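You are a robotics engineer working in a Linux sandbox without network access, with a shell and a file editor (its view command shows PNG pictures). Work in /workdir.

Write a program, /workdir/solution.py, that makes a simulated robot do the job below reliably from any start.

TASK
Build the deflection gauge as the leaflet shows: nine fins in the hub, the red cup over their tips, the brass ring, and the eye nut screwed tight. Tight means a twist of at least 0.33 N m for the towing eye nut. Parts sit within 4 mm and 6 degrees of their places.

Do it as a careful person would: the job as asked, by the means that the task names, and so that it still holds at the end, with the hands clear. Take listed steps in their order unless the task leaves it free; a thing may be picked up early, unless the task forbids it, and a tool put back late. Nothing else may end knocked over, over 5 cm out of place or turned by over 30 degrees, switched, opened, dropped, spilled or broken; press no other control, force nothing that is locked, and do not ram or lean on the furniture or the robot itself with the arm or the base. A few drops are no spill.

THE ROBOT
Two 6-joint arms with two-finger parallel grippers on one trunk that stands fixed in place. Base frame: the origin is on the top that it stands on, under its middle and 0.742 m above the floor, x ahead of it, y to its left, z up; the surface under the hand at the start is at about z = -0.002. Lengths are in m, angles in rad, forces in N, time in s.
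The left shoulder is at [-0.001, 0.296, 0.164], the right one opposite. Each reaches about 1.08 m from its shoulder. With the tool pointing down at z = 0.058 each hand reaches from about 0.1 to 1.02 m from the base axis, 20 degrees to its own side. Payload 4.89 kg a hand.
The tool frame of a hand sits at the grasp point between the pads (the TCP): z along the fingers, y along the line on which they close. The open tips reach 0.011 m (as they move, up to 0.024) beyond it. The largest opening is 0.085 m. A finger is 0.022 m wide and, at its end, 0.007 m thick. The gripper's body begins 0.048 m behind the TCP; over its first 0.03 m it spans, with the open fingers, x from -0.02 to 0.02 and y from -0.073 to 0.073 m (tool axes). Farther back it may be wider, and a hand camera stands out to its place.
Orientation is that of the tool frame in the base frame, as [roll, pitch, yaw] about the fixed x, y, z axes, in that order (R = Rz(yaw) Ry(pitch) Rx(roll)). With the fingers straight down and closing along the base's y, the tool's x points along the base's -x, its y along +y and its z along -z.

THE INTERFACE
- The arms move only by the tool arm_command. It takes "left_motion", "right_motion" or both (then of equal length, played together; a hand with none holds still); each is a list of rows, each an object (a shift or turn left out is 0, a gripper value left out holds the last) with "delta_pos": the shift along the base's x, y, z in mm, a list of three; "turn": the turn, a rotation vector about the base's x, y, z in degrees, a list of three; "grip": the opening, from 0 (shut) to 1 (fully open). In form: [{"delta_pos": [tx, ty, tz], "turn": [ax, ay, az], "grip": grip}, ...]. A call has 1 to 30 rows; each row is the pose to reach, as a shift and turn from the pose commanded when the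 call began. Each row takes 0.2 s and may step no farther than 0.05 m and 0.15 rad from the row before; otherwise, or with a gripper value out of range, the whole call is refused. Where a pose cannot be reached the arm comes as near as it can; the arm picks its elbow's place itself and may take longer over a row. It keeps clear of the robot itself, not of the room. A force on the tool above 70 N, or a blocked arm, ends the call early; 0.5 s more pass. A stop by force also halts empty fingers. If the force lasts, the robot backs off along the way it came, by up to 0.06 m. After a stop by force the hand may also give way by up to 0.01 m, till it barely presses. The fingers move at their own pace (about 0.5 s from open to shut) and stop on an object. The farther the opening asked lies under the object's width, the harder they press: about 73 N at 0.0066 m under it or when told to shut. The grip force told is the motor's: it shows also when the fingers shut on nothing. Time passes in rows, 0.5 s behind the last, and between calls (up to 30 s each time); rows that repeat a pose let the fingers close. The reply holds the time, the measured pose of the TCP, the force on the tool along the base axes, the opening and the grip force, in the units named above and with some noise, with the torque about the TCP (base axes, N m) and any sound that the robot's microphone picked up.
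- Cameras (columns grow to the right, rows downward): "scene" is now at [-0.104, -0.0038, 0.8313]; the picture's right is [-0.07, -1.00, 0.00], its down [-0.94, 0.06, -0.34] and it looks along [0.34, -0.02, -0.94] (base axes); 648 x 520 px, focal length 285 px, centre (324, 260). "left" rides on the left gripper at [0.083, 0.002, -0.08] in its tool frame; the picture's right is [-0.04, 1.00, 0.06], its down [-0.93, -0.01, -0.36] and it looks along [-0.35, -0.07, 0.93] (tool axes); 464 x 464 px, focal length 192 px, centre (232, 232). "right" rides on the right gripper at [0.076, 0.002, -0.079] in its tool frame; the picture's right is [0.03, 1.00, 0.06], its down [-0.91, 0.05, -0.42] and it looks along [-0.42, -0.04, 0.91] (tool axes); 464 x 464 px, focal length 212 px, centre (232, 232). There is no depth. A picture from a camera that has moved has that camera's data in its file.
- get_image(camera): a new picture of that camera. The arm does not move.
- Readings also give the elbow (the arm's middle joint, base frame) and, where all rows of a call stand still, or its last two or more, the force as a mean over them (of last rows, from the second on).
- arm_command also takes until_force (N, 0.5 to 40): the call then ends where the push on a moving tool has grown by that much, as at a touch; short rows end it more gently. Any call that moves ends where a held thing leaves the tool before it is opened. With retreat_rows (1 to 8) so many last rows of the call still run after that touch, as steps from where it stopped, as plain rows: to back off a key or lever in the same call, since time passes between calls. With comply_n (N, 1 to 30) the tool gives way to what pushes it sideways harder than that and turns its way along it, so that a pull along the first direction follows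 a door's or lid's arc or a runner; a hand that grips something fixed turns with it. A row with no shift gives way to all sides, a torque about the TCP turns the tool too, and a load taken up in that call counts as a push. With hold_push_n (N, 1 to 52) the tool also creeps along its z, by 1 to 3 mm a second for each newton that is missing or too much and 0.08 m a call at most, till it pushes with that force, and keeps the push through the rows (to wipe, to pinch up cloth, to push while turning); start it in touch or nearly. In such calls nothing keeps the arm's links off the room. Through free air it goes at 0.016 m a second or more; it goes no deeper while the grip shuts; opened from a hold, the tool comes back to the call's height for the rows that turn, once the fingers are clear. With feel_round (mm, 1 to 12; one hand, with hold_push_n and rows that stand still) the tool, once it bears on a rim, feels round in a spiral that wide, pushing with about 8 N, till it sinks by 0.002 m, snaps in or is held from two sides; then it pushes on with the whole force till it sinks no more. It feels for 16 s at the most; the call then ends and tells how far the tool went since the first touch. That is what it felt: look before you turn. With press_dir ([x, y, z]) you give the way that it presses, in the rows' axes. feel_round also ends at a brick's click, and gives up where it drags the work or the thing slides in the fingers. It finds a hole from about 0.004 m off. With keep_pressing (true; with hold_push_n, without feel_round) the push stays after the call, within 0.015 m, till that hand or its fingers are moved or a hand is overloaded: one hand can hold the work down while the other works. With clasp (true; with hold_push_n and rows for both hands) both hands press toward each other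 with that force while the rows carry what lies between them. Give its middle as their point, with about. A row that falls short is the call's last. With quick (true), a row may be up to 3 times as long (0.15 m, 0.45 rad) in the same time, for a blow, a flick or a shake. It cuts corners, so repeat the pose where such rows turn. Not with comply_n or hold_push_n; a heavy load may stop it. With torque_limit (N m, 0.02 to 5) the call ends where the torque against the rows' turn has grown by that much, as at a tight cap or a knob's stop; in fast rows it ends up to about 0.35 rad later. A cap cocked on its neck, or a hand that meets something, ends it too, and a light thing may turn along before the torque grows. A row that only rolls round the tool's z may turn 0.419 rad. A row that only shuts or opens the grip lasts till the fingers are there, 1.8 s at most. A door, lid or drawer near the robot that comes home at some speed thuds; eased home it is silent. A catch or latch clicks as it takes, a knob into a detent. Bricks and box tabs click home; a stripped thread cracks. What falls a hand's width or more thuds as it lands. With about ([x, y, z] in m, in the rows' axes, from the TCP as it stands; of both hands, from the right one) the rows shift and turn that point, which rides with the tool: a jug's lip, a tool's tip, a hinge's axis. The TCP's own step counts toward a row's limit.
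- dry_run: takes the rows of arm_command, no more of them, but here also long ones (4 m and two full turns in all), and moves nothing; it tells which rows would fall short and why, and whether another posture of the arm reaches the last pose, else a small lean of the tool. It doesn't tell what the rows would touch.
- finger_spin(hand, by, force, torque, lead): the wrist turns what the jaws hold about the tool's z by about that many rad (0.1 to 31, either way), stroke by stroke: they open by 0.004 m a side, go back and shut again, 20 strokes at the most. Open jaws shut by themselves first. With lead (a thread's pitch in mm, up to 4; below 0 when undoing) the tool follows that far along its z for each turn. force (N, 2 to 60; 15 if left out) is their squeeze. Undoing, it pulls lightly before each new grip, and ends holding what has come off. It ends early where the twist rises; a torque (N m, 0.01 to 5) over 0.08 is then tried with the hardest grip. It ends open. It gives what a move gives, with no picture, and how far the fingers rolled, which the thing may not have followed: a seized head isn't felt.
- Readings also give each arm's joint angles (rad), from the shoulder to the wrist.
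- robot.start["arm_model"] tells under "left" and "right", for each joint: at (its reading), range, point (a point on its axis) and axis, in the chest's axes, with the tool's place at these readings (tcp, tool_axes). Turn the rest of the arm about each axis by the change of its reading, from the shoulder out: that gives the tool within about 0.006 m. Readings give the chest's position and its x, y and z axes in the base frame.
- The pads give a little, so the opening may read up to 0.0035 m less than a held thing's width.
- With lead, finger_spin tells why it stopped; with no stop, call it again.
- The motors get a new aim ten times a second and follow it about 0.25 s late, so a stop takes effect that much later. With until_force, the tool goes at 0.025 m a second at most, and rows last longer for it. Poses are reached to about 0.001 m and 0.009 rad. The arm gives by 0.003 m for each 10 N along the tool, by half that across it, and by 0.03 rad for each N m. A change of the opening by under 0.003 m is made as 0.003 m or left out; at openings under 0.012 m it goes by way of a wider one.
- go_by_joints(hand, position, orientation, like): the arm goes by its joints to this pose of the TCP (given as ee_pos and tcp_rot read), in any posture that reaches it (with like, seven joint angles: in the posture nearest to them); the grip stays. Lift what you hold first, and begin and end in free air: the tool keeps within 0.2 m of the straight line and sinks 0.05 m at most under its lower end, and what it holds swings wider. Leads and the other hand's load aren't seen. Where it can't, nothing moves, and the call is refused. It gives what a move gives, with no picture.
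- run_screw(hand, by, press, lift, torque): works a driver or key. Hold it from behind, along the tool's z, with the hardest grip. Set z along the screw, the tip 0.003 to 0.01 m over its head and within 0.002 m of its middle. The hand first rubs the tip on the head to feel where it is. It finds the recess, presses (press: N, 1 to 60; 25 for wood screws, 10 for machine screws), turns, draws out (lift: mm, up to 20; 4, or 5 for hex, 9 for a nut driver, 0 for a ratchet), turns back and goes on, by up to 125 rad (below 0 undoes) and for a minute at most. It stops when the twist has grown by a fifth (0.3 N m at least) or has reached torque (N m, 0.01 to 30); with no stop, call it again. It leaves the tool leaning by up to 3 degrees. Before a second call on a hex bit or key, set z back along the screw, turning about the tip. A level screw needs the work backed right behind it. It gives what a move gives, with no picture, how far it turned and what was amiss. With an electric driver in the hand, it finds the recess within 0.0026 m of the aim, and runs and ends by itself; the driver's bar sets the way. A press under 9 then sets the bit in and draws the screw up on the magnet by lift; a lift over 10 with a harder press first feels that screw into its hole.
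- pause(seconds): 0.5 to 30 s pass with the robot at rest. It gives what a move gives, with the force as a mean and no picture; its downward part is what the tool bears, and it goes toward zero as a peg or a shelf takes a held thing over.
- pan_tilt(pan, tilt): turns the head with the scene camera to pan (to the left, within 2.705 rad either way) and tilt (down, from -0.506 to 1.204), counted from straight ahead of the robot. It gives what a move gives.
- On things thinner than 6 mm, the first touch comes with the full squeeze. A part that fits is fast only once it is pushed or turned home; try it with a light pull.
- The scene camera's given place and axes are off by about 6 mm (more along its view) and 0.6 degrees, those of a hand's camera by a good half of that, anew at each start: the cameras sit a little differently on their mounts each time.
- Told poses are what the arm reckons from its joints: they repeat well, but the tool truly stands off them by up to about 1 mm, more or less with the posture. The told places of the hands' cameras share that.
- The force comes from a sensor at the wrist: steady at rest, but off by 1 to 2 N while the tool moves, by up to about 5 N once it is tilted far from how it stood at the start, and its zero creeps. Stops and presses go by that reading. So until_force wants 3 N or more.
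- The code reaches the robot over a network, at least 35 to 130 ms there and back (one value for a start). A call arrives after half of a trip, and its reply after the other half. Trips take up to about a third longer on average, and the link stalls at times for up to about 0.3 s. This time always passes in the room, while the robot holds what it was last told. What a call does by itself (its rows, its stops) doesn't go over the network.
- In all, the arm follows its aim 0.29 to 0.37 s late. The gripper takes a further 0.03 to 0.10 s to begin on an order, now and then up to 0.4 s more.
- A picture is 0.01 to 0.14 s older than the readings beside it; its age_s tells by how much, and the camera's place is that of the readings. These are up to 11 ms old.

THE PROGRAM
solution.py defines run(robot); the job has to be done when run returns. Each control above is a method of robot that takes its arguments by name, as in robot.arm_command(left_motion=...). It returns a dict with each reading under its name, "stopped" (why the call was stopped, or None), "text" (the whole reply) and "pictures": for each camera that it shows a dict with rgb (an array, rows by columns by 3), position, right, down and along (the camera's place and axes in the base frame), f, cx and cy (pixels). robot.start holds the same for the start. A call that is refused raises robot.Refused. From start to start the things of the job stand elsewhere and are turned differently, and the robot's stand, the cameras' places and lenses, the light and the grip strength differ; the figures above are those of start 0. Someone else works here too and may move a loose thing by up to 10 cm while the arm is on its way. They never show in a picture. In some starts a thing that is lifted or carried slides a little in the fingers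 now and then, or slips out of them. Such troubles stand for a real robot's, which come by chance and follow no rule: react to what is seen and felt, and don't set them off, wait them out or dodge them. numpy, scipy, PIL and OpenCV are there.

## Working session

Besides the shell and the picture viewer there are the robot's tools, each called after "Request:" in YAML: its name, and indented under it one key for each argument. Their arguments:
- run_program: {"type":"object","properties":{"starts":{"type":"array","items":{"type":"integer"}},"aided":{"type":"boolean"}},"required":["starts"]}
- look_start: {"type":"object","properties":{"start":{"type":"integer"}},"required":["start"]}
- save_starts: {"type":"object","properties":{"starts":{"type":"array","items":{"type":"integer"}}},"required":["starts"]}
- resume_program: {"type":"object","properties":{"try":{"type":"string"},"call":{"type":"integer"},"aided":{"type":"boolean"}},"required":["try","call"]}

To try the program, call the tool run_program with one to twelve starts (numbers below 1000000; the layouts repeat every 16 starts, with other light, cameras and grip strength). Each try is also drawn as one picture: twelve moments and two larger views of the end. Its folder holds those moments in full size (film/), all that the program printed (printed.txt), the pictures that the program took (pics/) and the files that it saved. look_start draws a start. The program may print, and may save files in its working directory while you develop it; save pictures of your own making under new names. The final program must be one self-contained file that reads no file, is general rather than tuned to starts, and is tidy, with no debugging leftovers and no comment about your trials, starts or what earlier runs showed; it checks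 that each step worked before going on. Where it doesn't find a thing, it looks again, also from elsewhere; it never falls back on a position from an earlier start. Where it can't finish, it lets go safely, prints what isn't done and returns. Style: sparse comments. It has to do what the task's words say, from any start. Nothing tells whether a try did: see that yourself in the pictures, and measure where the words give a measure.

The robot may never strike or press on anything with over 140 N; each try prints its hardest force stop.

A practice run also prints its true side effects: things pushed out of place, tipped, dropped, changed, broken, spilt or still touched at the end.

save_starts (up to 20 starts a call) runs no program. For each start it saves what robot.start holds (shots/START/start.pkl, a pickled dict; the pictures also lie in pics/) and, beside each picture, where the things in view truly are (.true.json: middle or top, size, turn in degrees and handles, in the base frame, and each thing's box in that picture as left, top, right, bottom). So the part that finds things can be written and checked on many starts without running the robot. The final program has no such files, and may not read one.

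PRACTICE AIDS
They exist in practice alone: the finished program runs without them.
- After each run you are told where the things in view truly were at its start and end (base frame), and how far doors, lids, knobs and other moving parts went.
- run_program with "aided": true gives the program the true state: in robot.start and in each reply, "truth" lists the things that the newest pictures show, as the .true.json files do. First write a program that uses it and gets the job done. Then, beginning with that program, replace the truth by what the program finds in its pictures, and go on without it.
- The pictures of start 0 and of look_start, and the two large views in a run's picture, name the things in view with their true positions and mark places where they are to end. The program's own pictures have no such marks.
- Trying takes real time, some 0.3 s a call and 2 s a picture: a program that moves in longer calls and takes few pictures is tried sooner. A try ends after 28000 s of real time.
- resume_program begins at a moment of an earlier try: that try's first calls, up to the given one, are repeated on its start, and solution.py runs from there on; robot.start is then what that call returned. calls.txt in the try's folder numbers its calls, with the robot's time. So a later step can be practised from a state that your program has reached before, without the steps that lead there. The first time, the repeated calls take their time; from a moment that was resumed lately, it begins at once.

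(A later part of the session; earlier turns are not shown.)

```bash
cd /workdir && cat src/i_job.py
```

```text
# ---------------------------------------------------------------- the job

def way_in(T):
    """The tool's poses on its way to a grasp."""
    return [T @ pose(-Z * back) for back in (0.07, 0.045, 0.02, 0.0)]


def way_out(thing):
    """The shift that takes a thing out of its slot or off the bench."""
    return 0.05 * (thing.T[:3, 2] if thing.upright else Z)


def tightness(space, poses):
    """A cost that grows as the arm's way through the poses gets narrower or nearer to its limits."""
    rows = space.straight(poses)
    leeway, robot_gap = (-1.0, -1.0) if rows is None else space.margins(rows)
    if leeway < 0.001:
        return np.inf
    out = np.hypot(*(chain("right", rows)[0][:, 3, :2] - SHOULDER[:2]).T).min()
    limit = np.minimum(rows - JOINT_LOW, JOINT_HIGH - rows).min()
    return np.maximum([0.01 - leeway, 0.035 - robot_gap, 0.22 - out, 0.15 - limit], 0) @ (150, 30, 20, 5)


def passing(part):
    return [grasp._replace(seating=False) for grasp in part.passing_grasps()]


def in_pad_plane(T):
    """What is left of a small offset in the tool's frame once the pads have shut."""
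    return pose(T[:3, 3] * (1, 0, 1), turn(turn_vector(T[:3, :3]) * Y))


PITCH, TWIST = 0.00175, 0.6


class Job(Cell):
    POKES = np.array([(0, 0), (7, 0), (-7, 0), (0, 6), (0, -6), (14, 0), (-14, 0), (8, 6), (-8, -6), (8, -6), (-8, 6)]) * 1e-4

    def way_down(self, part, hold, seat):
        """The tool's poses on the way to a seat: well clear of it, just above its mouth, and home."""
        if isinstance(part, Fin):
            shifts = (0.018, 0, 0.07), (0, 0, SLOT_DEPTH * part.size + 0.005), (0, 0, 0)
        else:
            mouth = STUD_TOP * part.size - seat[2, 3]
            shifts = Z * (mouth + 0.03), Z * (mouth + 0.004), Z * 0
        return [self.hub.T @ seat @ pose(shift) @ inverse(hold) for shift in shifts]

    def ways_to_seat(self, arm, part, hold, opening):
        space = arm.space(opening, [part], alone=True)
        loaded = arm.space(opening, [self.hub] + self.seated(), part, hold, alone=True)
        options = []
        for cost, seat in self.seats(part):
            poses = self.way_down(part, hold, seat)
            cost += tightness(space, poses)
            if cost < np.inf and tightness(loaded, poses) < np.inf:
                q = joints_for(arm.hand, poses[0])
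                unwound = abs(q[5] * MIRROR[arm.hand][1] + 2.7) if part is self.nut else 0.0
                options += [(cost + unwound + 0.2 * joint_travel(q, arm.joints), seat)] * int(arm.can_swing(q[0]))
        return sorted(options, key=first)

    def ways_to_grip(self, thing, grasps, arms, lift):
        options = []
        for arm in arms:
            spaces = {opening: arm.space(opening, [thing], alone=not arm.other.load)
                      for opening in {grasp.opening for grasp in grasps}}
            for grasp in grasps:
                poses = way_in(thing.T @ grasp.T)
                cost = grasp.cost + tightness(spaces[grasp.opening], poses + [shifted(poses[-1], lift)])
                if cost < np.inf:
                    q = joints_for(arm.hand, poses[0])
                    options += [(cost + 0.3 * joint_travel(q, arm.joints), arm, thing, grasp)] * int(arm.can_swing(q[0]))
        return sorted(options, key=first)

    def take(self, arm, thing, grasp, onward=()):
        """Goes over a thing, looks at it once more and shuts the fingers on it; False if there is no way to it."""
        if not arm.reach([*way_in(thing.T @ grasp.T), *onward], grasp.opening):
            return False
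        before, seen = thing.T, thing if thing.seat is None else self.hub
        if not self.sight(seen, arm.picture()) and arm.other.load is not thing:
            self.lose(seen)
        if gap(before @ grasp.T, thing.T @ grasp.T)[0] > 0.006:
            raise Mishap(f"the {thing.name} has shifted")
        poses = way_in(thing.T @ grasp.T)
        arm.move(poses[1], 0.01)
        if arm.move(poses[-1], 0.005, until_force=5):
            arm.grip(0.0)
            if abs(arm.width - grasp.width) < 0.0025:
                arm.carry(thing, in_pad_plane(inverse(arm.tool) @ poses[-1]) @ inverse(grasp.T))
                arm.seating = grasp.seating
                return True
            arm.grip(grasp.opening)
        arm.move(poses[0], 0.01)
        raise Mishap(f"the fingers did not get hold of the {thing.name}")

    def let_go(self, arm, play=0.012):
        arm.carry(None)
        arm.grip(arm.width + play)
        arm.move(way_in(arm.tool)[0], 0.01)

    def meeting(self, giver, part, hold, opening):
        """A pose of the part in the air and a grasp with which the other hand can take it over and seat it."""
        taker, given, best = giver.other, hand_balls(opening), (np.inf, None)

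        def apart(grasp):
            taking = hand_balls(grasp.opening)
            between = apply(hold @ grasp.T, taking[:, :3])[:, None] - given[:, :3]
            return (np.linalg.norm(between, axis=-1) - taking[:, 3:] - given[:, 3]).min()

        grasps = sorted((grasp for grasp in part.grasps() if apart(grasp) > 0.001), key=lambda grasp: grasp.cost)[:8]
        grasps = [grasp for grasp in grasps if self.ways_to_seat(taker, part, inverse(grasp.T), grasp.opening)]
        grasps = grasps or [grasp for grasp in passing(part) if apart(grasp) > 0.001]
        giving = giver.space(opening, load=part, hold=hold, alone=True)
        for grasp in itertools.islice(itertools.cycle(grasps), 300):
            a, b = inverse(hold)[:3, 2], grasp.T[:3, 2]
            R = axes_from(-Z, Y * MIRROR[giver.hand]) @ axes_from(a + b + self.rng.normal(0, 0.1, 3), a - b).T
            T = pose(self.rng.uniform((0.12, -0.25, 0.1), (0.34, 0.25, 0.42)), turn(self.rng.normal(0, 0.35, 3)) @ R)
            poses = way_in(T @ inverse(hold))
            cost = tightness(giving, poses) + T[2, 3]
            if cost < best[0]:
                q = joints_for(giver.hand, poses[-1])
                taking = Space(taker.hand, hand_balls(grasp.opening), giving.room, arm_solids(giver.hand, q, opening)[:-2])
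                cost += tightness(taking, way_in(T @ grasp.T))
                if cost < best[0]:
                    cost += 30 * max(0.0, 0.03 - min(giving.leeway(q), taking.leeway(joints_for(taker.hand, T @ grasp.T))))
                    best = min(best, (cost, (T, grasp)), key=first)
        return best[1]

    def hand_over(self, giver):
        part = giver.load
        for _ in range(4):
            meeting = self.meeting(giver, part, giver.hold, giver.width + 0.012)
            if meeting and giver.reach(way_in(meeting[0] @ inverse(giver.hold))[::-1]):
                self.measure_hold(giver, giver.picture())
                if self.take(giver.other, part, meeting[1]):
                    self.let_go(giver)
                    return giver.other
        raise Mishap(f"the {part.name} cannot be passed to the other hand")

    def fetch(self, parts):
        """Picks up one of the parts, unless one is held already, and gives the arm that can seat it."""
        arm = next((arm for arm in self.arms.values() if arm.load in parts), None) or self.pick_up(parts)
        for _ in range(4):
            if arm.seating and self.ways_to_seat(arm, arm.load, arm.hold, arm.width + 0.012):
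                return arm
            arm = self.hand_over(arm)
        raise Mishap(f"neither hand can bring the {arm.load.name} to its place")

    def pick_up(self, parts):
        for seating in (True, False):
            options = []
            for part in parts:
                grasps = part.grasps() + ([] if seating else passing(part))
                grips = self.ways_to_grip(part, grasps, self.free_arms(), way_out(part))
                # parts near the hub go first, and so do fins whose grip leaves no room for their neighbours there
                late = 5 * min(np.linalg.norm((part.centre - self.hub.centre)[:2]), 0.2)
                late += 10 * any(grasp.T[0, 2] < 0.05 for *_, grasp in grips)
                for cost, arm, _, grasp in grips[:24 // len(parts) + 3]:
                    ways = self.ways_to_seat(arm, part, inverse(grasp.T), grasp.opening) if seating else [(0.0,)]
                    options += [(cost + late + way[0], arm, part, grasp) for way in ways[:1]]
            for _, arm, part, grasp in sorted(options, key=first)[:12]:
                if (seating or self.meeting(arm, part, inverse(grasp.T), grasp.opening)) and self.take(arm, part, grasp):
                    arm.shift(way_out(part), 0.008)
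                    return arm
        part = min(parts, key=lambda part: part.upright)
        for shift in self.ways_into_open(part):
            grasps = part.sliding_grasps(self.bench + 0.0015) + part.pushes(self.bench + 0.0015, unit(shift))
            if self.carry_low(part, grasps, shift, 0.0005):
                self.lose(part, "had to be slid into the open")
        if self.move_hub(part):
            self.hub_place = self.hub.centre
            raise Mishap(f"the hub had to make way for the {part.name}")
        raise Mishap(f"no hand can get at the {part.name}")

    def ways_into_open(self, part):
        """Free shifts along the bench, first those that leave a hand the most room above a part."""
        solids, points = self.solids([part]) + FIXED, part.balls(part.T)[:, :3]
        middle, options = BENCH_AREA.mean(0), []
        for shift in np.vstack([spokes(16)[1:] * length for length in (0.03, 0.06, 0.09)]):
            gaps = solid_distances(points + np.linspace(0, 1, 10)[:, None, None] * shift, solids).min((1, 2))
            out = [np.linalg.norm((place[:2] - middle) * (1, 0.4)) for place in (part.centre, part.centre + shift)]
            if out[1] < max(out[0], 0.13) and gaps.min() >= min(gaps[0] - 0.001, 0.004):
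                room = solid_distances(part.centre + shift + np.outer((0, 0.1, 0.2), Z), solids).min(1) + (0.05, 0, 0)
                options.append((0.1 * out[1] - room.min(), shift))
        return [shift for _, shift in sorted(options, key=first)[:12]]

    def carry_low(self, thing, grasps, shift, lift):
        """Moves a thing by a shift just above the bench; False if no hand can."""
        for _, arm, _, grasp in self.ways_to_grip(thing, grasps, self.free_arms(), 0 * Z)[:50]:
            T = thing.T @ grasp.T
            onward = line(T, shifted(T, shift), max(0.015, np.linalg.norm(shift) / 12)) + way_in(shifted(T, shift))[::-1]
            space = arm.space(grasp.opening, self.group(thing), alone=not arm.other.load)
            if tightness(space, onward) < tightness(space, [T]) + 0.7 and self.take(arm, thing, grasp, onward):
                start = thing.T
                try:
                    arm.shift(Z * lift, 0.003)
                    arm.shift(shift, 0.005, until_force=10)
                    arm.shift(-Z * lift, 0.0015, until_force=20)
                finally:
                    self.put(thing, shifted(start, (thing.T - start)[:3, 3] * (1, 1, 0)))
                    self.let_go(arm, grasp.opening - grasp.width)
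                return True
        return False

    def slid(self, arm, view):
        """The best fit of a load that may have slid or swung between the pads."""
        part, blockers, pads = arm.load, self.blockers([arm.load]), arm.tool @ pose(Z * 0.01)
        slack = Slack(pads, (0.003, 0.0003 if view.hand == arm.hand else 0.001, 0.003), (0.002, 0.06, 0.002))
        guesses = [shifted(part.T, -Z * drop) for drop in np.arange(5) * 0.007]
        guesses += [turned_about(T, pads[:3, 3], pads[:3, 1] * swing)
                    for T in guesses[:3:2] for swing in (-0.4, -0.2, 0.2, 0.4)]
        fits = [Fit(part.shape, T, part.size, slack, [view], blockers).search().refine() for T in guesses]
        return max(fits, key=lambda fit: fit.score - 0.15 * gap(fit.T, part.T)[1])

    def measure_hold(self, arm, view):
        fit = self.slid(arm, view)
        if fit.score > 0.35:
            arm.carry(arm.load, in_pad_plane(inverse(arm.tool) @ fit.T @ inverse(arm.hold)) @ arm.hold)

    def trim_hold(self, arm, view):
        """Lets the load share the errors of the view in which the hub was measured."""
        part, slack = arm.load, Slack(arm.tool, (0.0005, 0.0003, 0.0003), 0.002)
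        fit = Fit(part.shape, part.T, part.size, slack, [view], self.blockers([part])).refine((2.5, 1.5))
        arm.carry(part, inverse(arm.tool) @ fit.T)

    def bring(self, arm, doubtful):
        """Takes the load over its seat and aligns it there by eye; gives the seat."""
        part = arm.load
        if doubtful:
            across = arm.tool[:3, 1]
            view = arm.other.look(part.centre, 0.02, (0.17, 0.22, 0.3), lambda back: abs(back @ across) - 0.55, [part])
            self.measure_hold(arm, view or arm.picture())
        for _, seat in self.ways_to_seat(arm, part, arm.hold, arm.width + 0.012)[:4]:
            if arm.reach(self.way_down(part, arm.hold, seat)):
                view = arm.picture()
                if not self.sight(self.hub, view):
                    self.lose(self.hub)
                if not doubtful and gap(self.slid(arm, view).T, part.T)[0] > 0.0025:
                    return self.bring(arm, True)
                self.trim_hold(arm, view)
                return seat
        raise Mishap(f"there is no free way to the hub with the {part.name}")

    def lower(self, arm, home, heights, force):
        """Lowers the tool through heights above a pose till it bears; gives the height at which it did."""
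        if arm.move(shifted(home, Z * heights[0]), 0.005, until_force=4):
            arm.play([shifted(home, Z * height) for height in heights], until_force=force)
        return arm.tool[2, 3] - home[2, 3]

    def seat_part(self, parts, push_home):
        self.place_hub()
        arm = self.fetch(parts)
        for attempt in range(3):
            seat = self.bring(arm, attempt > 0)
            clear, mouth, home = self.way_down(arm.load, arm.hold, seat)
            if push_home(arm, home, mouth[2, 3] - home[2, 3], attempt):
                arm.load.seat = seat
                return arm
            arm.shift(Z * max(0.003, mouth[2, 3] - arm.tool[2, 3]), 0.005)
            arm.move(clear, 0.01)
        raise Mishap(f"the {arm.load.name} does not go into its place")

    def poke_fin(self, arm, home, mouth, attempt):
        heights = np.concatenate([mouth - MM * np.arange(10), np.linspace(mouth - 0.012, 0.003, 5), 0.002 - MM * np.arange(13)])
        for offset in self.POKES[:len(self.POKES) if attempt else 1]:
            height = self.lower(arm, shifted(home, arm.load.T[:3, :2] @ offset), heights, 3.5)
            if height < mouth - 0.011 or height > mouth:
                return abs(height) < 0.003 and bool(self.now["stopped"])
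            arm.shift(Z * 0.005, 0.005)
        return False

    def slide_on(self, arm, home, mouth, _):
        """Lowers a round part over the shaft, giving way to where the shaft pushes it."""
        free, height = arm.reads("contact_force"), mouth
        for _ in range(6):
            height = self.lower(arm, home, np.linspace(height, -0.007, int(min(height / MM + 7, 28))), 5)
            if height < 0.002 or height > mouth:
                return abs(height + 0.001) < 0.003 and bool(self.now["stopped"])
            push = (arm.reads("contact_force") - free) * (1, 1, 0)
            home, height = shifted(home, unit(push) * min(0.0003 * np.linalg.norm(push), 0.0008)), height + 0.002
            arm.shift(Z * 0.003, 0.003)
        return False

    def leave(self, arm, T):
        """Lets go of a seated part and makes sure that it stays in a pose."""
        part = arm.load
        self.let_go(arm)
        part.T = T
        if not self.sight(part, arm.picture()):
            if not any(self.sight(part, view) for view in self.look_about(part.centre, 0.02, 2, (0.2, 0.28), self.group(self.hub))):
                self.lose(part, "did not stay in its place")
        part.T = T

    def set_part(self, parts, push_home):
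        arm = self.seat_part(parts, push_home)
        self.leave(arm, self.hub.T @ arm.load.seat)

    def set_fins(self, count):
        while sum(fin.seat is not None for fin in self.fins) < count:
            self.set_part([fin for fin in self.fins if fin.seat is None], self.poke_fin)

    def set_round(self, part):
        if part.seat is None:
            self.set_part([part], self.slide_on)

    def roll(self, arm, angle, lead=PITCH, **options):
        """Turns the tool about the nut's axis; an angle over zero screws in."""
        axis, shares = self.nut.T[:3, 3], np.linspace(0, 1, int(abs(angle) / 0.115) + 3)[1:]
        return arm.play([shifted(turned_about(arm.tool, axis, -Z * angle * share), -Z * lead * angle * share / (2 * np.pi))
                         for share in shares], **options)

    def catch_thread(self, arm, home, mouth, _):
        """Sets the nut on the stud and turns it; tells whether it then holds against a light pull."""
        free, unwound = arm.reads("contact_force"), arm.roll_left
        height = self.lower(arm, home, mouth - MM * np.arange(16), 4)
        if height > mouth - 0.001 or not self.now["stopped"]:
            return False
        if all(self.roll(arm, unwound / 2, hold_push_n=6, torque_limit=0.25) for _ in range(2)):
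            sunk = arm.tool[2, 3]
            arm.shift(Z * 0.006, MM, until_force=12)
            if arm.tool[2, 3] < sunk + 0.0015:
                arm.relax(free)
                return True
        for share in (0.5, 1.0):
            self.roll(arm, (arm.roll_left - unwound) * share)
        return False

    def steady(self, arm):
        """Takes hold of a fin, so that the gauge cannot turn with the nut."""
        options = [way for fin in self.fins for way in self.ways_to_grip(fin, fin.steadying_grasps(), [arm], 0 * Z)]
        if not any(self.take(*option[1:]) for option in sorted(options, key=first)[:12]):
            raise Mishap("the other hand cannot get at a fin to steady the gauge")

    def regrip(self, arm):
        """Takes the nut anew, half a turn back; gives what the wrist reads without a twist."""
        held = arm.tool
        arm.grip(0.06)
        arm.move(held)
        self.roll(arm, -np.pi, 0.0)
        untwisted = arm.reads("moment")[2]
        arm.grip(0.0)
        return untwisted

    def pull_tight(self, arm, untwisted):
        while arm.roll_left > 0.1:
            self.roll(arm, 0.05)
            if arm.reads("moment")[2] - untwisted >= TWIST:
                return True
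        return False

    def screw_nut(self):
        arm = self.holder(self.nut) if self.nut.seat is not None else self.seat_part([self.nut], self.catch_thread)
        if not arm.other.load:
            self.steady(arm.other)
        untwisted, snug = 0.0, False
        for _ in range(40):
            if arm.roll_left < 2.0:
                untwisted = self.regrip(arm)
            if snug and self.pull_tight(arm, untwisted):
                break
            snug = not snug and not self.roll(arm, min(arm.roll_left, np.pi), torque_limit=0.2)
        else:
            raise Mishap("the eye nut does not get tight")

    def check_nut(self):
        arm = self.holder(self.nut)
        self.measure_hold(arm, arm.picture())
        if self.nut.T[2, 3] - (self.hub.T @ self.nut.seat)[2, 3] > 0.0035:
            raise Mishap("the eye nut binds above its seat")

    def set_down(self, arm):
        """Lowers a loose part into a rack's free slot, or else onto a free spot of the bench."""
        part, space = arm.load, arm.space(arm.width + 0.012, [arm.load], alone=True)
        options = [(-1.0, T @ inverse(arm.hold)) for T, seat in self.berths(part) if seat is None]
        spots = level_grid((0.1, -0.3), (0.35, 0.31), 0.04, self.bench + 0.02).reshape(-1, 3)
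        depth = max(apply(inverse(arm.tool), part.faces)[..., 2].max(), 0.027)
        for spot, clearance in zip(spots, solid_distances(spots, self.solids([part]) + FIXED).min(1)):
            options += [(-clearance, tool_down(spot + Z * (depth - 0.02), yaw)) for yaw in np.arange(4) * np.pi / 2]
        for _, T in sorted(options, key=first)[:60]:
            poses = [shifted(T, Z * height) for height in (0.07, 0.03, 0.0)]
            if tightness(space, poses) < np.inf and arm.reach(poses):
                self.poke_fin(arm, T, 0.03, isinstance(part, Fin))
                return

    def stand_back(self):
        """Lets go of whatever is held, setting a loose part down first, and lifts both hands clear."""
        for arm in sorted(self.arms.values(), key=lambda arm: arm.load is not self.nut):
            if arm.load and arm.load.seat is None and arm.load is not arm.other.load:
                self.set_down(arm)
            if arm.load:
                self.let_go(arm, 0.03 if arm.load is self.nut else 0.012)
        for arm in self.arms.values():
            arm.rise()

    def hub_shifts(self, shunned):
        """Free shifts of the hub that give the fins and hands more room around it, best first."""
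        size, start, group = self.hub.size, self.hub.T[:3, 3], self.group(self.hub)
        fixed = FIXED + [solid for thing in self.things if isinstance(thing, Leaflet) for solid in thing.solids()]
        loose = self.solids(group)
        hands = [drum(*part.centre[:2], 0, 0.15, 0.06) for part in (self.cup, self.ring, self.nut) if part not in group]
        circles = [spokes(18) * (out * size + more_out) + Z * (up * size + more_up) for out, up, more_out, more_up in (
            (HUB_RADIUS, 0.004, 0, 0), (0.075, 0.06, 0, 0), (0.075, 0.125, 0.012, 0),
            (0.05, 0.143, 0.1, 0.09), (0.05, 0.143, 0.118, 0.16))]
        body, halo, options = np.vstack(circles[:min(len(group), 2)]), np.vstack(circles[1:]), []
        for place in [start, *level_grid((0.13, -0.16), (0.27, 0.161), 0.01, start[2]).reshape(-1, 3)]:
            gaps = solid_distances(np.linspace(start, place, 12)[:, None] + body, fixed + loose).min((1, 2))
            if gaps.min() >= min(gaps[0] - 0.001, 0.006):
                lack = [0.025 - solid_distances(place + halo, fixed).min(),
                        0.012 - solid_distances(place + halo, loose + hands).min(), abs(place[1]) - 0.1,
                        0.2 - np.linalg.norm(place - shunned.centre) if shunned else 0.0]
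                options.append((np.maximum(lack, 0) @ (30, 6, 3, 12) + np.linalg.norm(place - start), place - start))
        return [shift for cost, shift in sorted(options, key=first)[:10] if cost + 0.1 < options[0][0]]

    def move_hub(self, shunned=None):
        return any(self.carry_low(self.hub, self.hub.grasps(), shift, 0.011) for shift in self.hub_shifts(shunned))

    def place_hub(self):
        """Sees to it that there is room around the hub, whenever it stands in a new place."""
        if np.linalg.norm(self.hub.centre - self.hub_place) > 0.02:
            for _ in range(4):
                if not self.move_hub():
                    break
            self.hub_place = self.hub.centre

    def attempt(self, step, seeking=True):
        """Tries a step a few times; tells whether it got done."""
        for _ in range(9):
            try:
                while seeking and self.missing:
                    self.search(next(iter(self.missing)))
                step()
                return True
            except (Mishap, self.robot.Refused) as mishap:
                print(f"Trouble: {mishap}.")
        return False

    def steps(self):
        return [("finding the parts", self.survey),
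                ("making room around the hub", self.place_hub),
                *((f"fin {k}", functools.partial(self.set_fins, k)) for k in range(1, FINS + 1)),
                ("the red cup", lambda: self.set_round(self.cup)),
                ("the brass ring", lambda: self.set_round(self.ring)),
                ("tightening the eye nut", self.screw_nut),
                ("seating the eye nut on the ring", self.check_nut)]


def run(robot):
    job = Job(robot)
    steps = job.steps()
    try:
        while steps and job.attempt(steps[0][1]):
            del steps[0]
    finally:
        undone = [name for name, _ in steps] + ["standing back"] * (not job.attempt(job.stand_back, seeking=False))
        print(f"Not done: {', '.join(undone)}." if undone else "The gauge is built and the eye nut is tight.")
```

```bash
cd /workdir && cat src/g_arm.py; cat dev/wrap.py
```

```text
# ---------------------------------------------------------------- moving the arms

HIGH = 0.35
GIVE = np.array([0.15, 0.15, 0.3]) * MM  # for each newton on a tool that points down


class Mishap(Exception):
    """A step that went wrong; another attempt may mend it."""


def eased(hand, a, b):
    """Calls' worth of tool poses that lead from one posture to another, each ending at rest."""
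    count = 2
    while count < 29:
        t = np.linspace(0, 1, count + 1)[:, None]
        poses = chain(hand, a + (b - a) * (0.4 * t + 0.6 * t * t * (3 - 2 * t)))[1]
        excess = np.max([np.divide(gap(A, B), (0.046, 0.14)) for A, B in zip(poses, poses[1:])])
        if excess <= 1:
            if max(gap(poses[0], T)[1] for T in poses) > 2.8:
                break
            return [list(poses[1:])]
        count = max(count + 1, int(count * excess))
    return eased(hand, a, (a + b) / 2) + eased(hand, (a + b) / 2, b)


class Arm:
    CAMERA, GAZE = np.array([0.08, 0, -0.08]), unit((-0.2, 0, 1))

    def __init__(self, cell, hand):
        self.cell, self.hand = cell, hand
        self.mount, self.seating, self.blocked = np.eye(4), True, []
        self.load = self.hold = self.least_width = None

    @property
    def other(self):
        return self.cell.arms[OTHER[self.hand]]

    def reads(self, name):
        return np.array(self.cell.now[f"{self.hand}_{name}"], float)

    @property
    def tool(self):
        return pose(self.reads("ee_pos"), Rotation.from_euler("xyz", self.reads("tcp_rot")).as_matrix())

    @property
    def joints(self):
        return np.delete(self.reads("joint angles"), 2)

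    @property
    def width(self):
        return float(np.clip(self.reads("width"), 0, FULL_OPEN))

    @property
    def roll_left(self):
        """How far the wrist can still turn clockwise."""
        return 2.85 - self.joints[5] * MIRROR[self.hand][1]

    def balls(self, q=None):
        centres, radii = arm_balls(self.hand, self.joints if q is None else q, hand_balls(self.width))
        return np.column_stack([centres[0], radii])

    def carry(self, thing, hold=None):
        self.load, self.hold, self.least_width = thing, hold, 0.5 * self.width
        if thing:
            thing.T = self.tool @ hold

    def space(self, opening=None, skip=(), load=None, hold=None, alone=False):
        """The room for this arm; alone leaves out the other arm, which can step aside."""
        load, hold, other = load or self.load, self.hold if hold is None else hold, self.other
        balls = hand_balls(self.width if opening is None else opening)
        if load and load not in skip:
            balls = np.vstack([balls, load.balls(hold)])
        robot = [] if alone else arm_solids(other.hand, other.joints, other.width)
        return Space(self.hand, balls, self.cell.room([load, *skip]), robot, self.blocked)

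    def rows(self, poses, opening=None):
        start, rows, last = self.tool, [], np.zeros(3)
        for T in poses:
            vector = turn_vector(T[:3, :3] @ start[:3, :3].T)
            turns = vector + np.array([[-1], [0], [1]]) * 2 * np.pi * unit(vector)
            last = turns[np.linalg.norm(turns - last, axis=1).argmin()]
            rows.append({"delta_pos": ((T - start)[:3, 3] / MM).tolist(), "turn": np.degrees(last).tolist()})
            if opening is not None:
                rows[-1]["grip"] = float(np.clip(opening / FULL_OPEN, 0, 1))
        return {f"{self.hand}_motion": rows}

    def play(self, poses, opening=None, **options):
        """Leads the tool through poses; tells whether it got to their end without a stop."""
        self.cell.now = self.cell.robot.arm_command(**self.rows([*poses, poses[-1]], opening), **options)
        for arm in self.cell.arms.values():
            if arm.load:
                thing, thing.T = arm.load, arm.tool @ arm.hold
                if arm.width < arm.least_width:
                    arm.carry(None)
                    self.cell.lose(thing, "slipped out of the fingers")
        return not self.cell.now["stopped"]

    def move(self, T, step=0.02, **options):
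        distance, angle = gap(self.tool, T)
        return self.play(line(self.tool, T, max(step, distance / 28), max(0.1, angle / 28)), **options)

    def shift(self, by, step=0.02, **options):
        return self.move(shifted(self.tool, by), step, **options)

    def relax(self, free):
        """Gives way to the force that the tool has taken up since its sensor read free."""
        self.shift((self.reads("contact_force") - free) * GIVE)

    def grip(self, opening):
        if abs(opening - self.width) > 0.002:
            self.play([self.tool] * 3, opening)

    def can_follow(self, way, onward):
        some = way[::-1][::int(np.ceil(len(way) / (30 - len(onward))))][::-1]
        try:
            return "every row" in self.cell.robot.dry_run(**self.rows([*some, *onward]))["text"]
        except self.cell.robot.Refused:
            return False

    def travel(self, q, onward=()):
        """Goes to a posture by a free way, if there is one and the onward poses can follow."""
        space = self.space()
        if self.load:  # a load may slide down on the way
            lower = inverse(self.tool) @ shifted(self.load.T, -Z * 0.02)
            space.tool_balls = np.vstack([space.tool_balls, self.load.balls(lower)])
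        corners = space.path(self.joints, q, self.cell.rng)
        if corners is None:
            return False
        calls = [poses for a, b in zip(corners, corners[1:]) for poses in eased(self.hand, a, b)]
        if not self.can_follow(list(itertools.chain(*calls)), onward):
            return False
        self.follow(calls)
        return True

    def rise(self):
        for height in (HIGH + 0.05, HIGH, HIGH - 0.07):
            q = joints_for(self.hand, shifted(self.tool, Z * (height - self.tool[2, 3])))
            if self.tool[2, 3] > height - 0.02 or q is not None and self.space().admits(q, self.joints, 0.015) and self.travel(q):
                return

    def follow(self, calls):
        """Plays a planned way; where something unseen blocks it, backs off and shuns that spot from then on."""
        for poses in calls:
            way = [self.tool] + line(self.tool, poses[0], 0.045, 0.14) + poses[1:]
            if not self.play(way[1:]) or gap(self.tool, way[-1])[0] > 0.008:
                k = max(1, np.argmin([np.dot(gap(self.tool, T), (1, 0.2)) for T in way]))
                self.blocked += [q for q in (joints_for(self.hand, T) for T in way[k:k + 4]) if q is not None]
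                self.move(way[max(k - 2, 0)])
                raise Mishap(f"the {self.hand} arm was held up on its way")

    def reach(self, poses, opening=None):
        """Goes to the first of some poses, with the other arm out of the way of them all."""
        space = self.space(opening, alone=True)
        rows = space.straight(poses)
        if rows is None or not self.can_swing(rows[0, 0]):
            return False
        if not self.other.load and not self.other.make_room(*arm_balls(self.hand, rows, space.tool_balls)):
            return False
        if not self.travel(rows[0], poses[1:] + [shifted(poses[-1], 0.003 * out) for out in spokes(4)[1:]]):
            return False
        if opening is not None:
            self.grip(opening)
        return True

    def can_swing(self, to):
        """Whether the low shoulder clears the things on the bench while the first joint turns to an angle."""
        rows = np.tile(self.joints, (int(abs(to - self.joints[0]) / 0.08) + 2, 1))
        rows[:, 0] = np.linspace(rows[0, 0], to, len(rows))
        centres, radii = arm_balls(self.hand, rows, np.zeros((0, 4)))
        gaps = (solid_distances(centres[:, :5], self.cell.room([self.load])) - radii[:5, None]).min(1)
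        return np.all(gaps >= np.minimum(0.006, gaps[0] - 0.001))

    def make_room(self, centres, radii):
        """Steps away from where the other arm's balls will be."""
        def clearance(q):
            return min((solid_distances(centres, arm_solids(self.hand, q, self.width)) - radii[:, None]).min(), 0.08)

        now, space = self.joints, self.space()
        if clearance(now) > 0.05:
            return True
        rests = [np.array([q1, q2, q3, q2 + q3, np.pi / 2, 0.9 * now[5]])
                 for q1 in (now[0], *np.arange(-1.2, 1.7, 0.2)) if self.can_swing(q1)
                 for q2, q3 in ((-0.6, 2.0), (-0.3, 1.5), (-0.6, 1.6), (0, 1.1), (-0.4, 1.0))]
        rests = [q for q in rests if clearance(q) > max(clearance(now) + 0.005, 0.012) and space.leeway(q) > 0.008]
        rests.sort(key=lambda q: joint_travel(q, now) - 30 * clearance(q))
        return any(self.travel(q) for q in rests[:5]) or clearance(now) > 0.012

    def picture(self):
        picture = self.cell.robot.get_image(camera=self.hand)["pictures"][self.hand]
        return View(picture, self.hand, self.mount, np.vstack([self.balls(), self.other.balls()]))

    def look(self, point, radius, distances, merit, skip=()):
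        """A view of what lies around a point, from a direction of high merit; None if there is no room for it."""
        space, now, options = self.space(), self.joints, []
        screens, rim = self.cell.solids(skip) + space.robot, point + spokes(8) * radius
        for rise, out, distance in itertools.product((0.15, 0.5, 0.85, 1.2), spokes(10)[1:], distances):
            back = np.cos(rise) * out + np.sin(rise) * Z
            eye = point + back * distance
            rays = rim + np.arange(0.04, distance, 0.01)[:, None, None] * unit(eye - rim)
            shown = (solid_distances(rays, screens).min((0, 2)) > 0.003).mean()
            if merit(back) > 0 and shown > 0.4:
                for roll in spokes(8)[1:]:
                    R = axes_from(Z, -back) @ axes_from(roll, Z) @ axes_from(X, self.GAZE).T
                    q = joints_for(self.hand, pose(eye - R @ self.CAMERA, R))
                    if q is not None:
                        options.append((0.5 * joint_travel(q, now) + 4 * distance - 2 * merit(back) - 3 * shown, q))
        options.sort(key=first)
        free = (q for _, q in options if space.admits(q, now, 0.018) and self.can_swing(q[0]) and self.sees(q, point))
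        return self.picture() if any(self.travel(q) for q in itertools.islice(free, 4)) else None

    def sees(self, q, point):
        eye = apply(tool_at(self.hand, q), self.CAMERA)
        rays = unit(point + spokes(4) * 0.015 - eye)
        return ball_ranges(eye, rays, np.vstack([self.balls(q), FIXED_BALLS])).min() > np.linalg.norm(point - eye)


# ======== dev wrapper
import pickle,time,traceback,base64,zlib
np.set_printoptions(precision=4,suppress=True,linewidth=220)
PICS=[];STATE={}; CTX={'n':0,'truth':[],'tag':'','job':None}
RESUME=None
def r1(v,k=1000): return np.round(np.asarray(v,float)*k,1)
def log(*a): print('%4d %6.1f'%(CTX['n'],CTX['job'].now['time_s']),*a)
class Spy:
    def __init__(s,r): s.r=r; s.start=r.start; s.Refused=r.Refused
    def __getattr__(s,name):
        f=getattr(s.r,name)
        def call(**kw):
            CTX['n']+=1
            try: r=f(**kw)
            except s.Refused as e: log('   REFUSED',name,str(e)[:200]); raise
            CTX['truth']=r.get('truth',CTX['truth'])
            if name=='get_image':
                p=dict(r['pictures'][kw['camera']]); j=CTX['job']
                p.update(cam=kw['camera'],tag=CTX['tag'],truth=CTX['truth'],n=CTX['n'],last={k:v for k,v in j.now.items() if k not in('pictures','truth','arm_model')},state=snapshot(j))
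                p['rgb']=cv2.imencode('.png',p['rgb'])[1]; PICS.append(p)
            elif name=='dry_run':
                if 'every row' not in r['text']: log('   DRY',r['text'][:230].replace('\n',' '))
            else:
                x=[l for l in r['text'].split('\n') if not l.startswith(('left_','right_','time_s','chest','head','left joints','right joints','hardest press','stops so far')) and 'changed by as much' not in l]
                if x: log('   NOTE',' | '.join(x)[:230])
            return r
        return call
def snapshot(j):
    if j.nut is None: return None
    allt=list(j.things)+[p for p in [j.hub,*j.fins,j.cup,j.ring,j.nut] if p not in j.things]
    return dict(hub_place=j.hub_place,missing={allt.index(t):c for t,c in j.missing.items()},bench=j.bench,things=[(type(t).__name__,t.T,t.size,t.seat,t in j.things,round((t.shape.faces[...,1].max()-.018)/RACK_PITCH*2+1)) for t in allt],
                arms={h:(a.mount.copy(),allt.index(a.load) if a.load else None,a.hold,a.least_width,a.seating) for h,a in j.arms.items()})
def restore(j,S):
    j.bench=S['bench']; j.bounds=BOUNDS+[x for k,T,s,*_ in S['things'] if k=='Leaflet' for x in Leaflet(T,s).surroundings()]; allt=[]; j.things=[]; j.fins=[]
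    for k,T,s,seat,there,slots in S['things']:
        t=Rack(T,s,slots) if k=='Rack' else globals()[k](T,s); t.seat=seat; allt.append(t)
        if there: j.things.append(t)
        if k=='Fin': j.fins.append(t)
        elif k in('Hub','Cup','Ring','Nut'): setattr(j,k.lower(),t)
    j.hub_place=S.get('hub_place',j.hub.centre)
    M=S.get('missing',{}); j.missing={allt[i]:M[i] if isinstance(M,dict) else allt[i].centre for i in M}
    for h,(m,i,hold,lw,se) in S['arms'].items():
        a=j.arms[h]; a.mount[:]=m; a.load=None if i is None else allt[i]; a.hold=hold; a.least_width=lw; a.seating=se
TC={'fin':('gauge fin',(.03,0,.08)),'hub':('hub',(0,0,.1063)),'red cup':('cup',(0,0,.0153)),'brass ring':('ring',(0,0,.005)),'eye nut':('nut',(0,0,.029))}
def vs_truth(t,T=None):
    if T is not None: t=__import__('copy').copy(t); t.T=T
    if t.name not in TC: return ''
    name,c=TC[t.name]; c=apply(t.T,np.array(c)*t.size); C=[x for x in CTX['truth'] if name in x['name']]
    if not C: return ''
    x=min(C,key=lambda x:np.linalg.norm(c-x['centre']))
    return 'TRUE-own %s tilt %d/%d'%(r1(t.T[:3,:3].T@(x['centre']-c)),x['tilt'],np.degrees(np.arccos(np.clip(t.T[2,2],-1,1))))
def trace(cls,name,after,before=None):
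    f=getattr(cls,name)
    def g(s,*a,**k):
        b=before(s,*a,**k) if before else None
        r=f(s,*a,**k); after(s,r,b,*a,**k); return r
    setattr(cls,name,g)
LAST={}
trace(Fit,'refine',lambda s,r,b,*a,**k:LAST.update(fit=s))
_worth=worth_of
def worth_of(f,t): w=_worth(f,t); LAST['worth']=w; LAST['best']=max(LAST.get('best',0),w); return w
def delta(A,B): D_=inverse(A)@B; return '%s %s'%(r1(D_[:3,3]),r1(np.degrees(turn_vector(D_[:3,:3])),1))
def fs(): return 'pic %d score %.2f n %d'%(len(PICS)-1,LAST['fit'].score,LAST['fit'].count)
trace(Cell,'sight',lambda s,r,b,t,v:log('  sight',t.name,r,'worth %.2f'%LAST['worth'],fs(),delta(b,LAST['fit'].T),vs_truth(t)),lambda s,t,v:t.T)
trace(Cell,'find',lambda s,r,b,t,*a:log('  find',t.name,'worth %.2f'%r[0],'pic',len(PICS)-1,*([apply(r[1],t.middle*t.size),vs_truth(t,r[1])] if r[0] else [])),lambda *a:LAST.update(best=0))
trace(Job,'measure_hold',lambda s,r,b,a,v,*x:log('  hold',a.hand,'by',v.hand,delta(b,a.hold),vs_truth(a.load)),lambda s,a,*x:a.hold)
trace(Job,'trim_hold',lambda s,r,b,a,v,*x:log('  trim',a.hand,fs(),delta(b,a.hold),vs_truth(a.load)),lambda s,a,*x:a.hold)
trace(Job,'slid',lambda s,r,b,a,v:log('  slid pic %d score %.2f n %d'%(len(PICS)-1,r.score,r.count),delta(a.load.T,r.T),vs_truth(a.load)))
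trace(Job,'roll',lambda s,r,b,a,an,*x,**k:an>0 and log('  roll %.2f'%an,r,'h %.1f'%((s.nut.T[2,3]-s.hub.T[2,3]-NUT_SEAT*s.nut.size)*1000),'F',a.reads('contact_force'),'M',a.reads('moment'),'w %.1f'%(a.width*1000)))
trace(Job,'lower',lambda s,r,b,a,*x:log('  lower %.1f'%(r*1000),'stop',bool(s.now['stopped']),'F',r1(a.load.T[:3,:3].T@(a.reads('contact_force')-b),1),'M',r1(a.load.T[:3,:3].T@a.reads('moment'),100)),lambda s,a,*x:a.reads('contact_force'))
trace(Job,'take',lambda s,r,b,a,t,g,*x:log(' take',a.hand,t.name,r,'cost %.2f'%g.cost,t.centre,'w %.1f/%.1f'%(a.width*1000,g.width*1000),'F',a.reads('contact_force'),a.reads('grasp_force')))
trace(Arm,'look',lambda s,r,b,*a,**k:log('  look',s.hand,r and r.eye))
def run(robot):
    job=CTX['job']=Job(Spy(robot)); t0=time.process_time()
    try:
        first=0
        if RESUME: first,S=pickle.loads(zlib.decompress(base64.b64decode(RESUME))); restore(job,S)
        for k,(name,step) in list(enumerate(job.steps()))[first:]:
            if k and 'experiment' in globals(): return experiment(job)
            STATE[CTX['n']]=(k,snapshot(job)); CTX['tag']=name; log('STEP',name,'cpu %.0f'%(time.process_time()-t0))
            if not job.attempt(step): log('FAILED',name); break
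            if not k: log('bench %.1f size %.3f'%(job.bench*1000,job.hub.size),vs_truth(job.hub))
        else: log('DONE')
        STATE[CTX['n']]=(99,snapshot(job)); job.attempt(job.stand_back,False)
    except Exception: log('FAILED',traceback.format_exc()[-700:])
    finally:
        pickle.dump(PICS,open('pics.pkl','wb')); pickle.dump(STATE,open('state.pkl','wb'))
        open('log.txt','w').write('\n'.join(LINES)+'\n'); _print('\n'.join(l[:200] for l in LINES if 'Trouble' in l or 'DONE' in l)[-600:],*[l[-300:] for l in LINES if 'FAILED' in l])
LINES=[]; _print=print
def print(*a): LINES.append(' '.join(map(str,a)))
```

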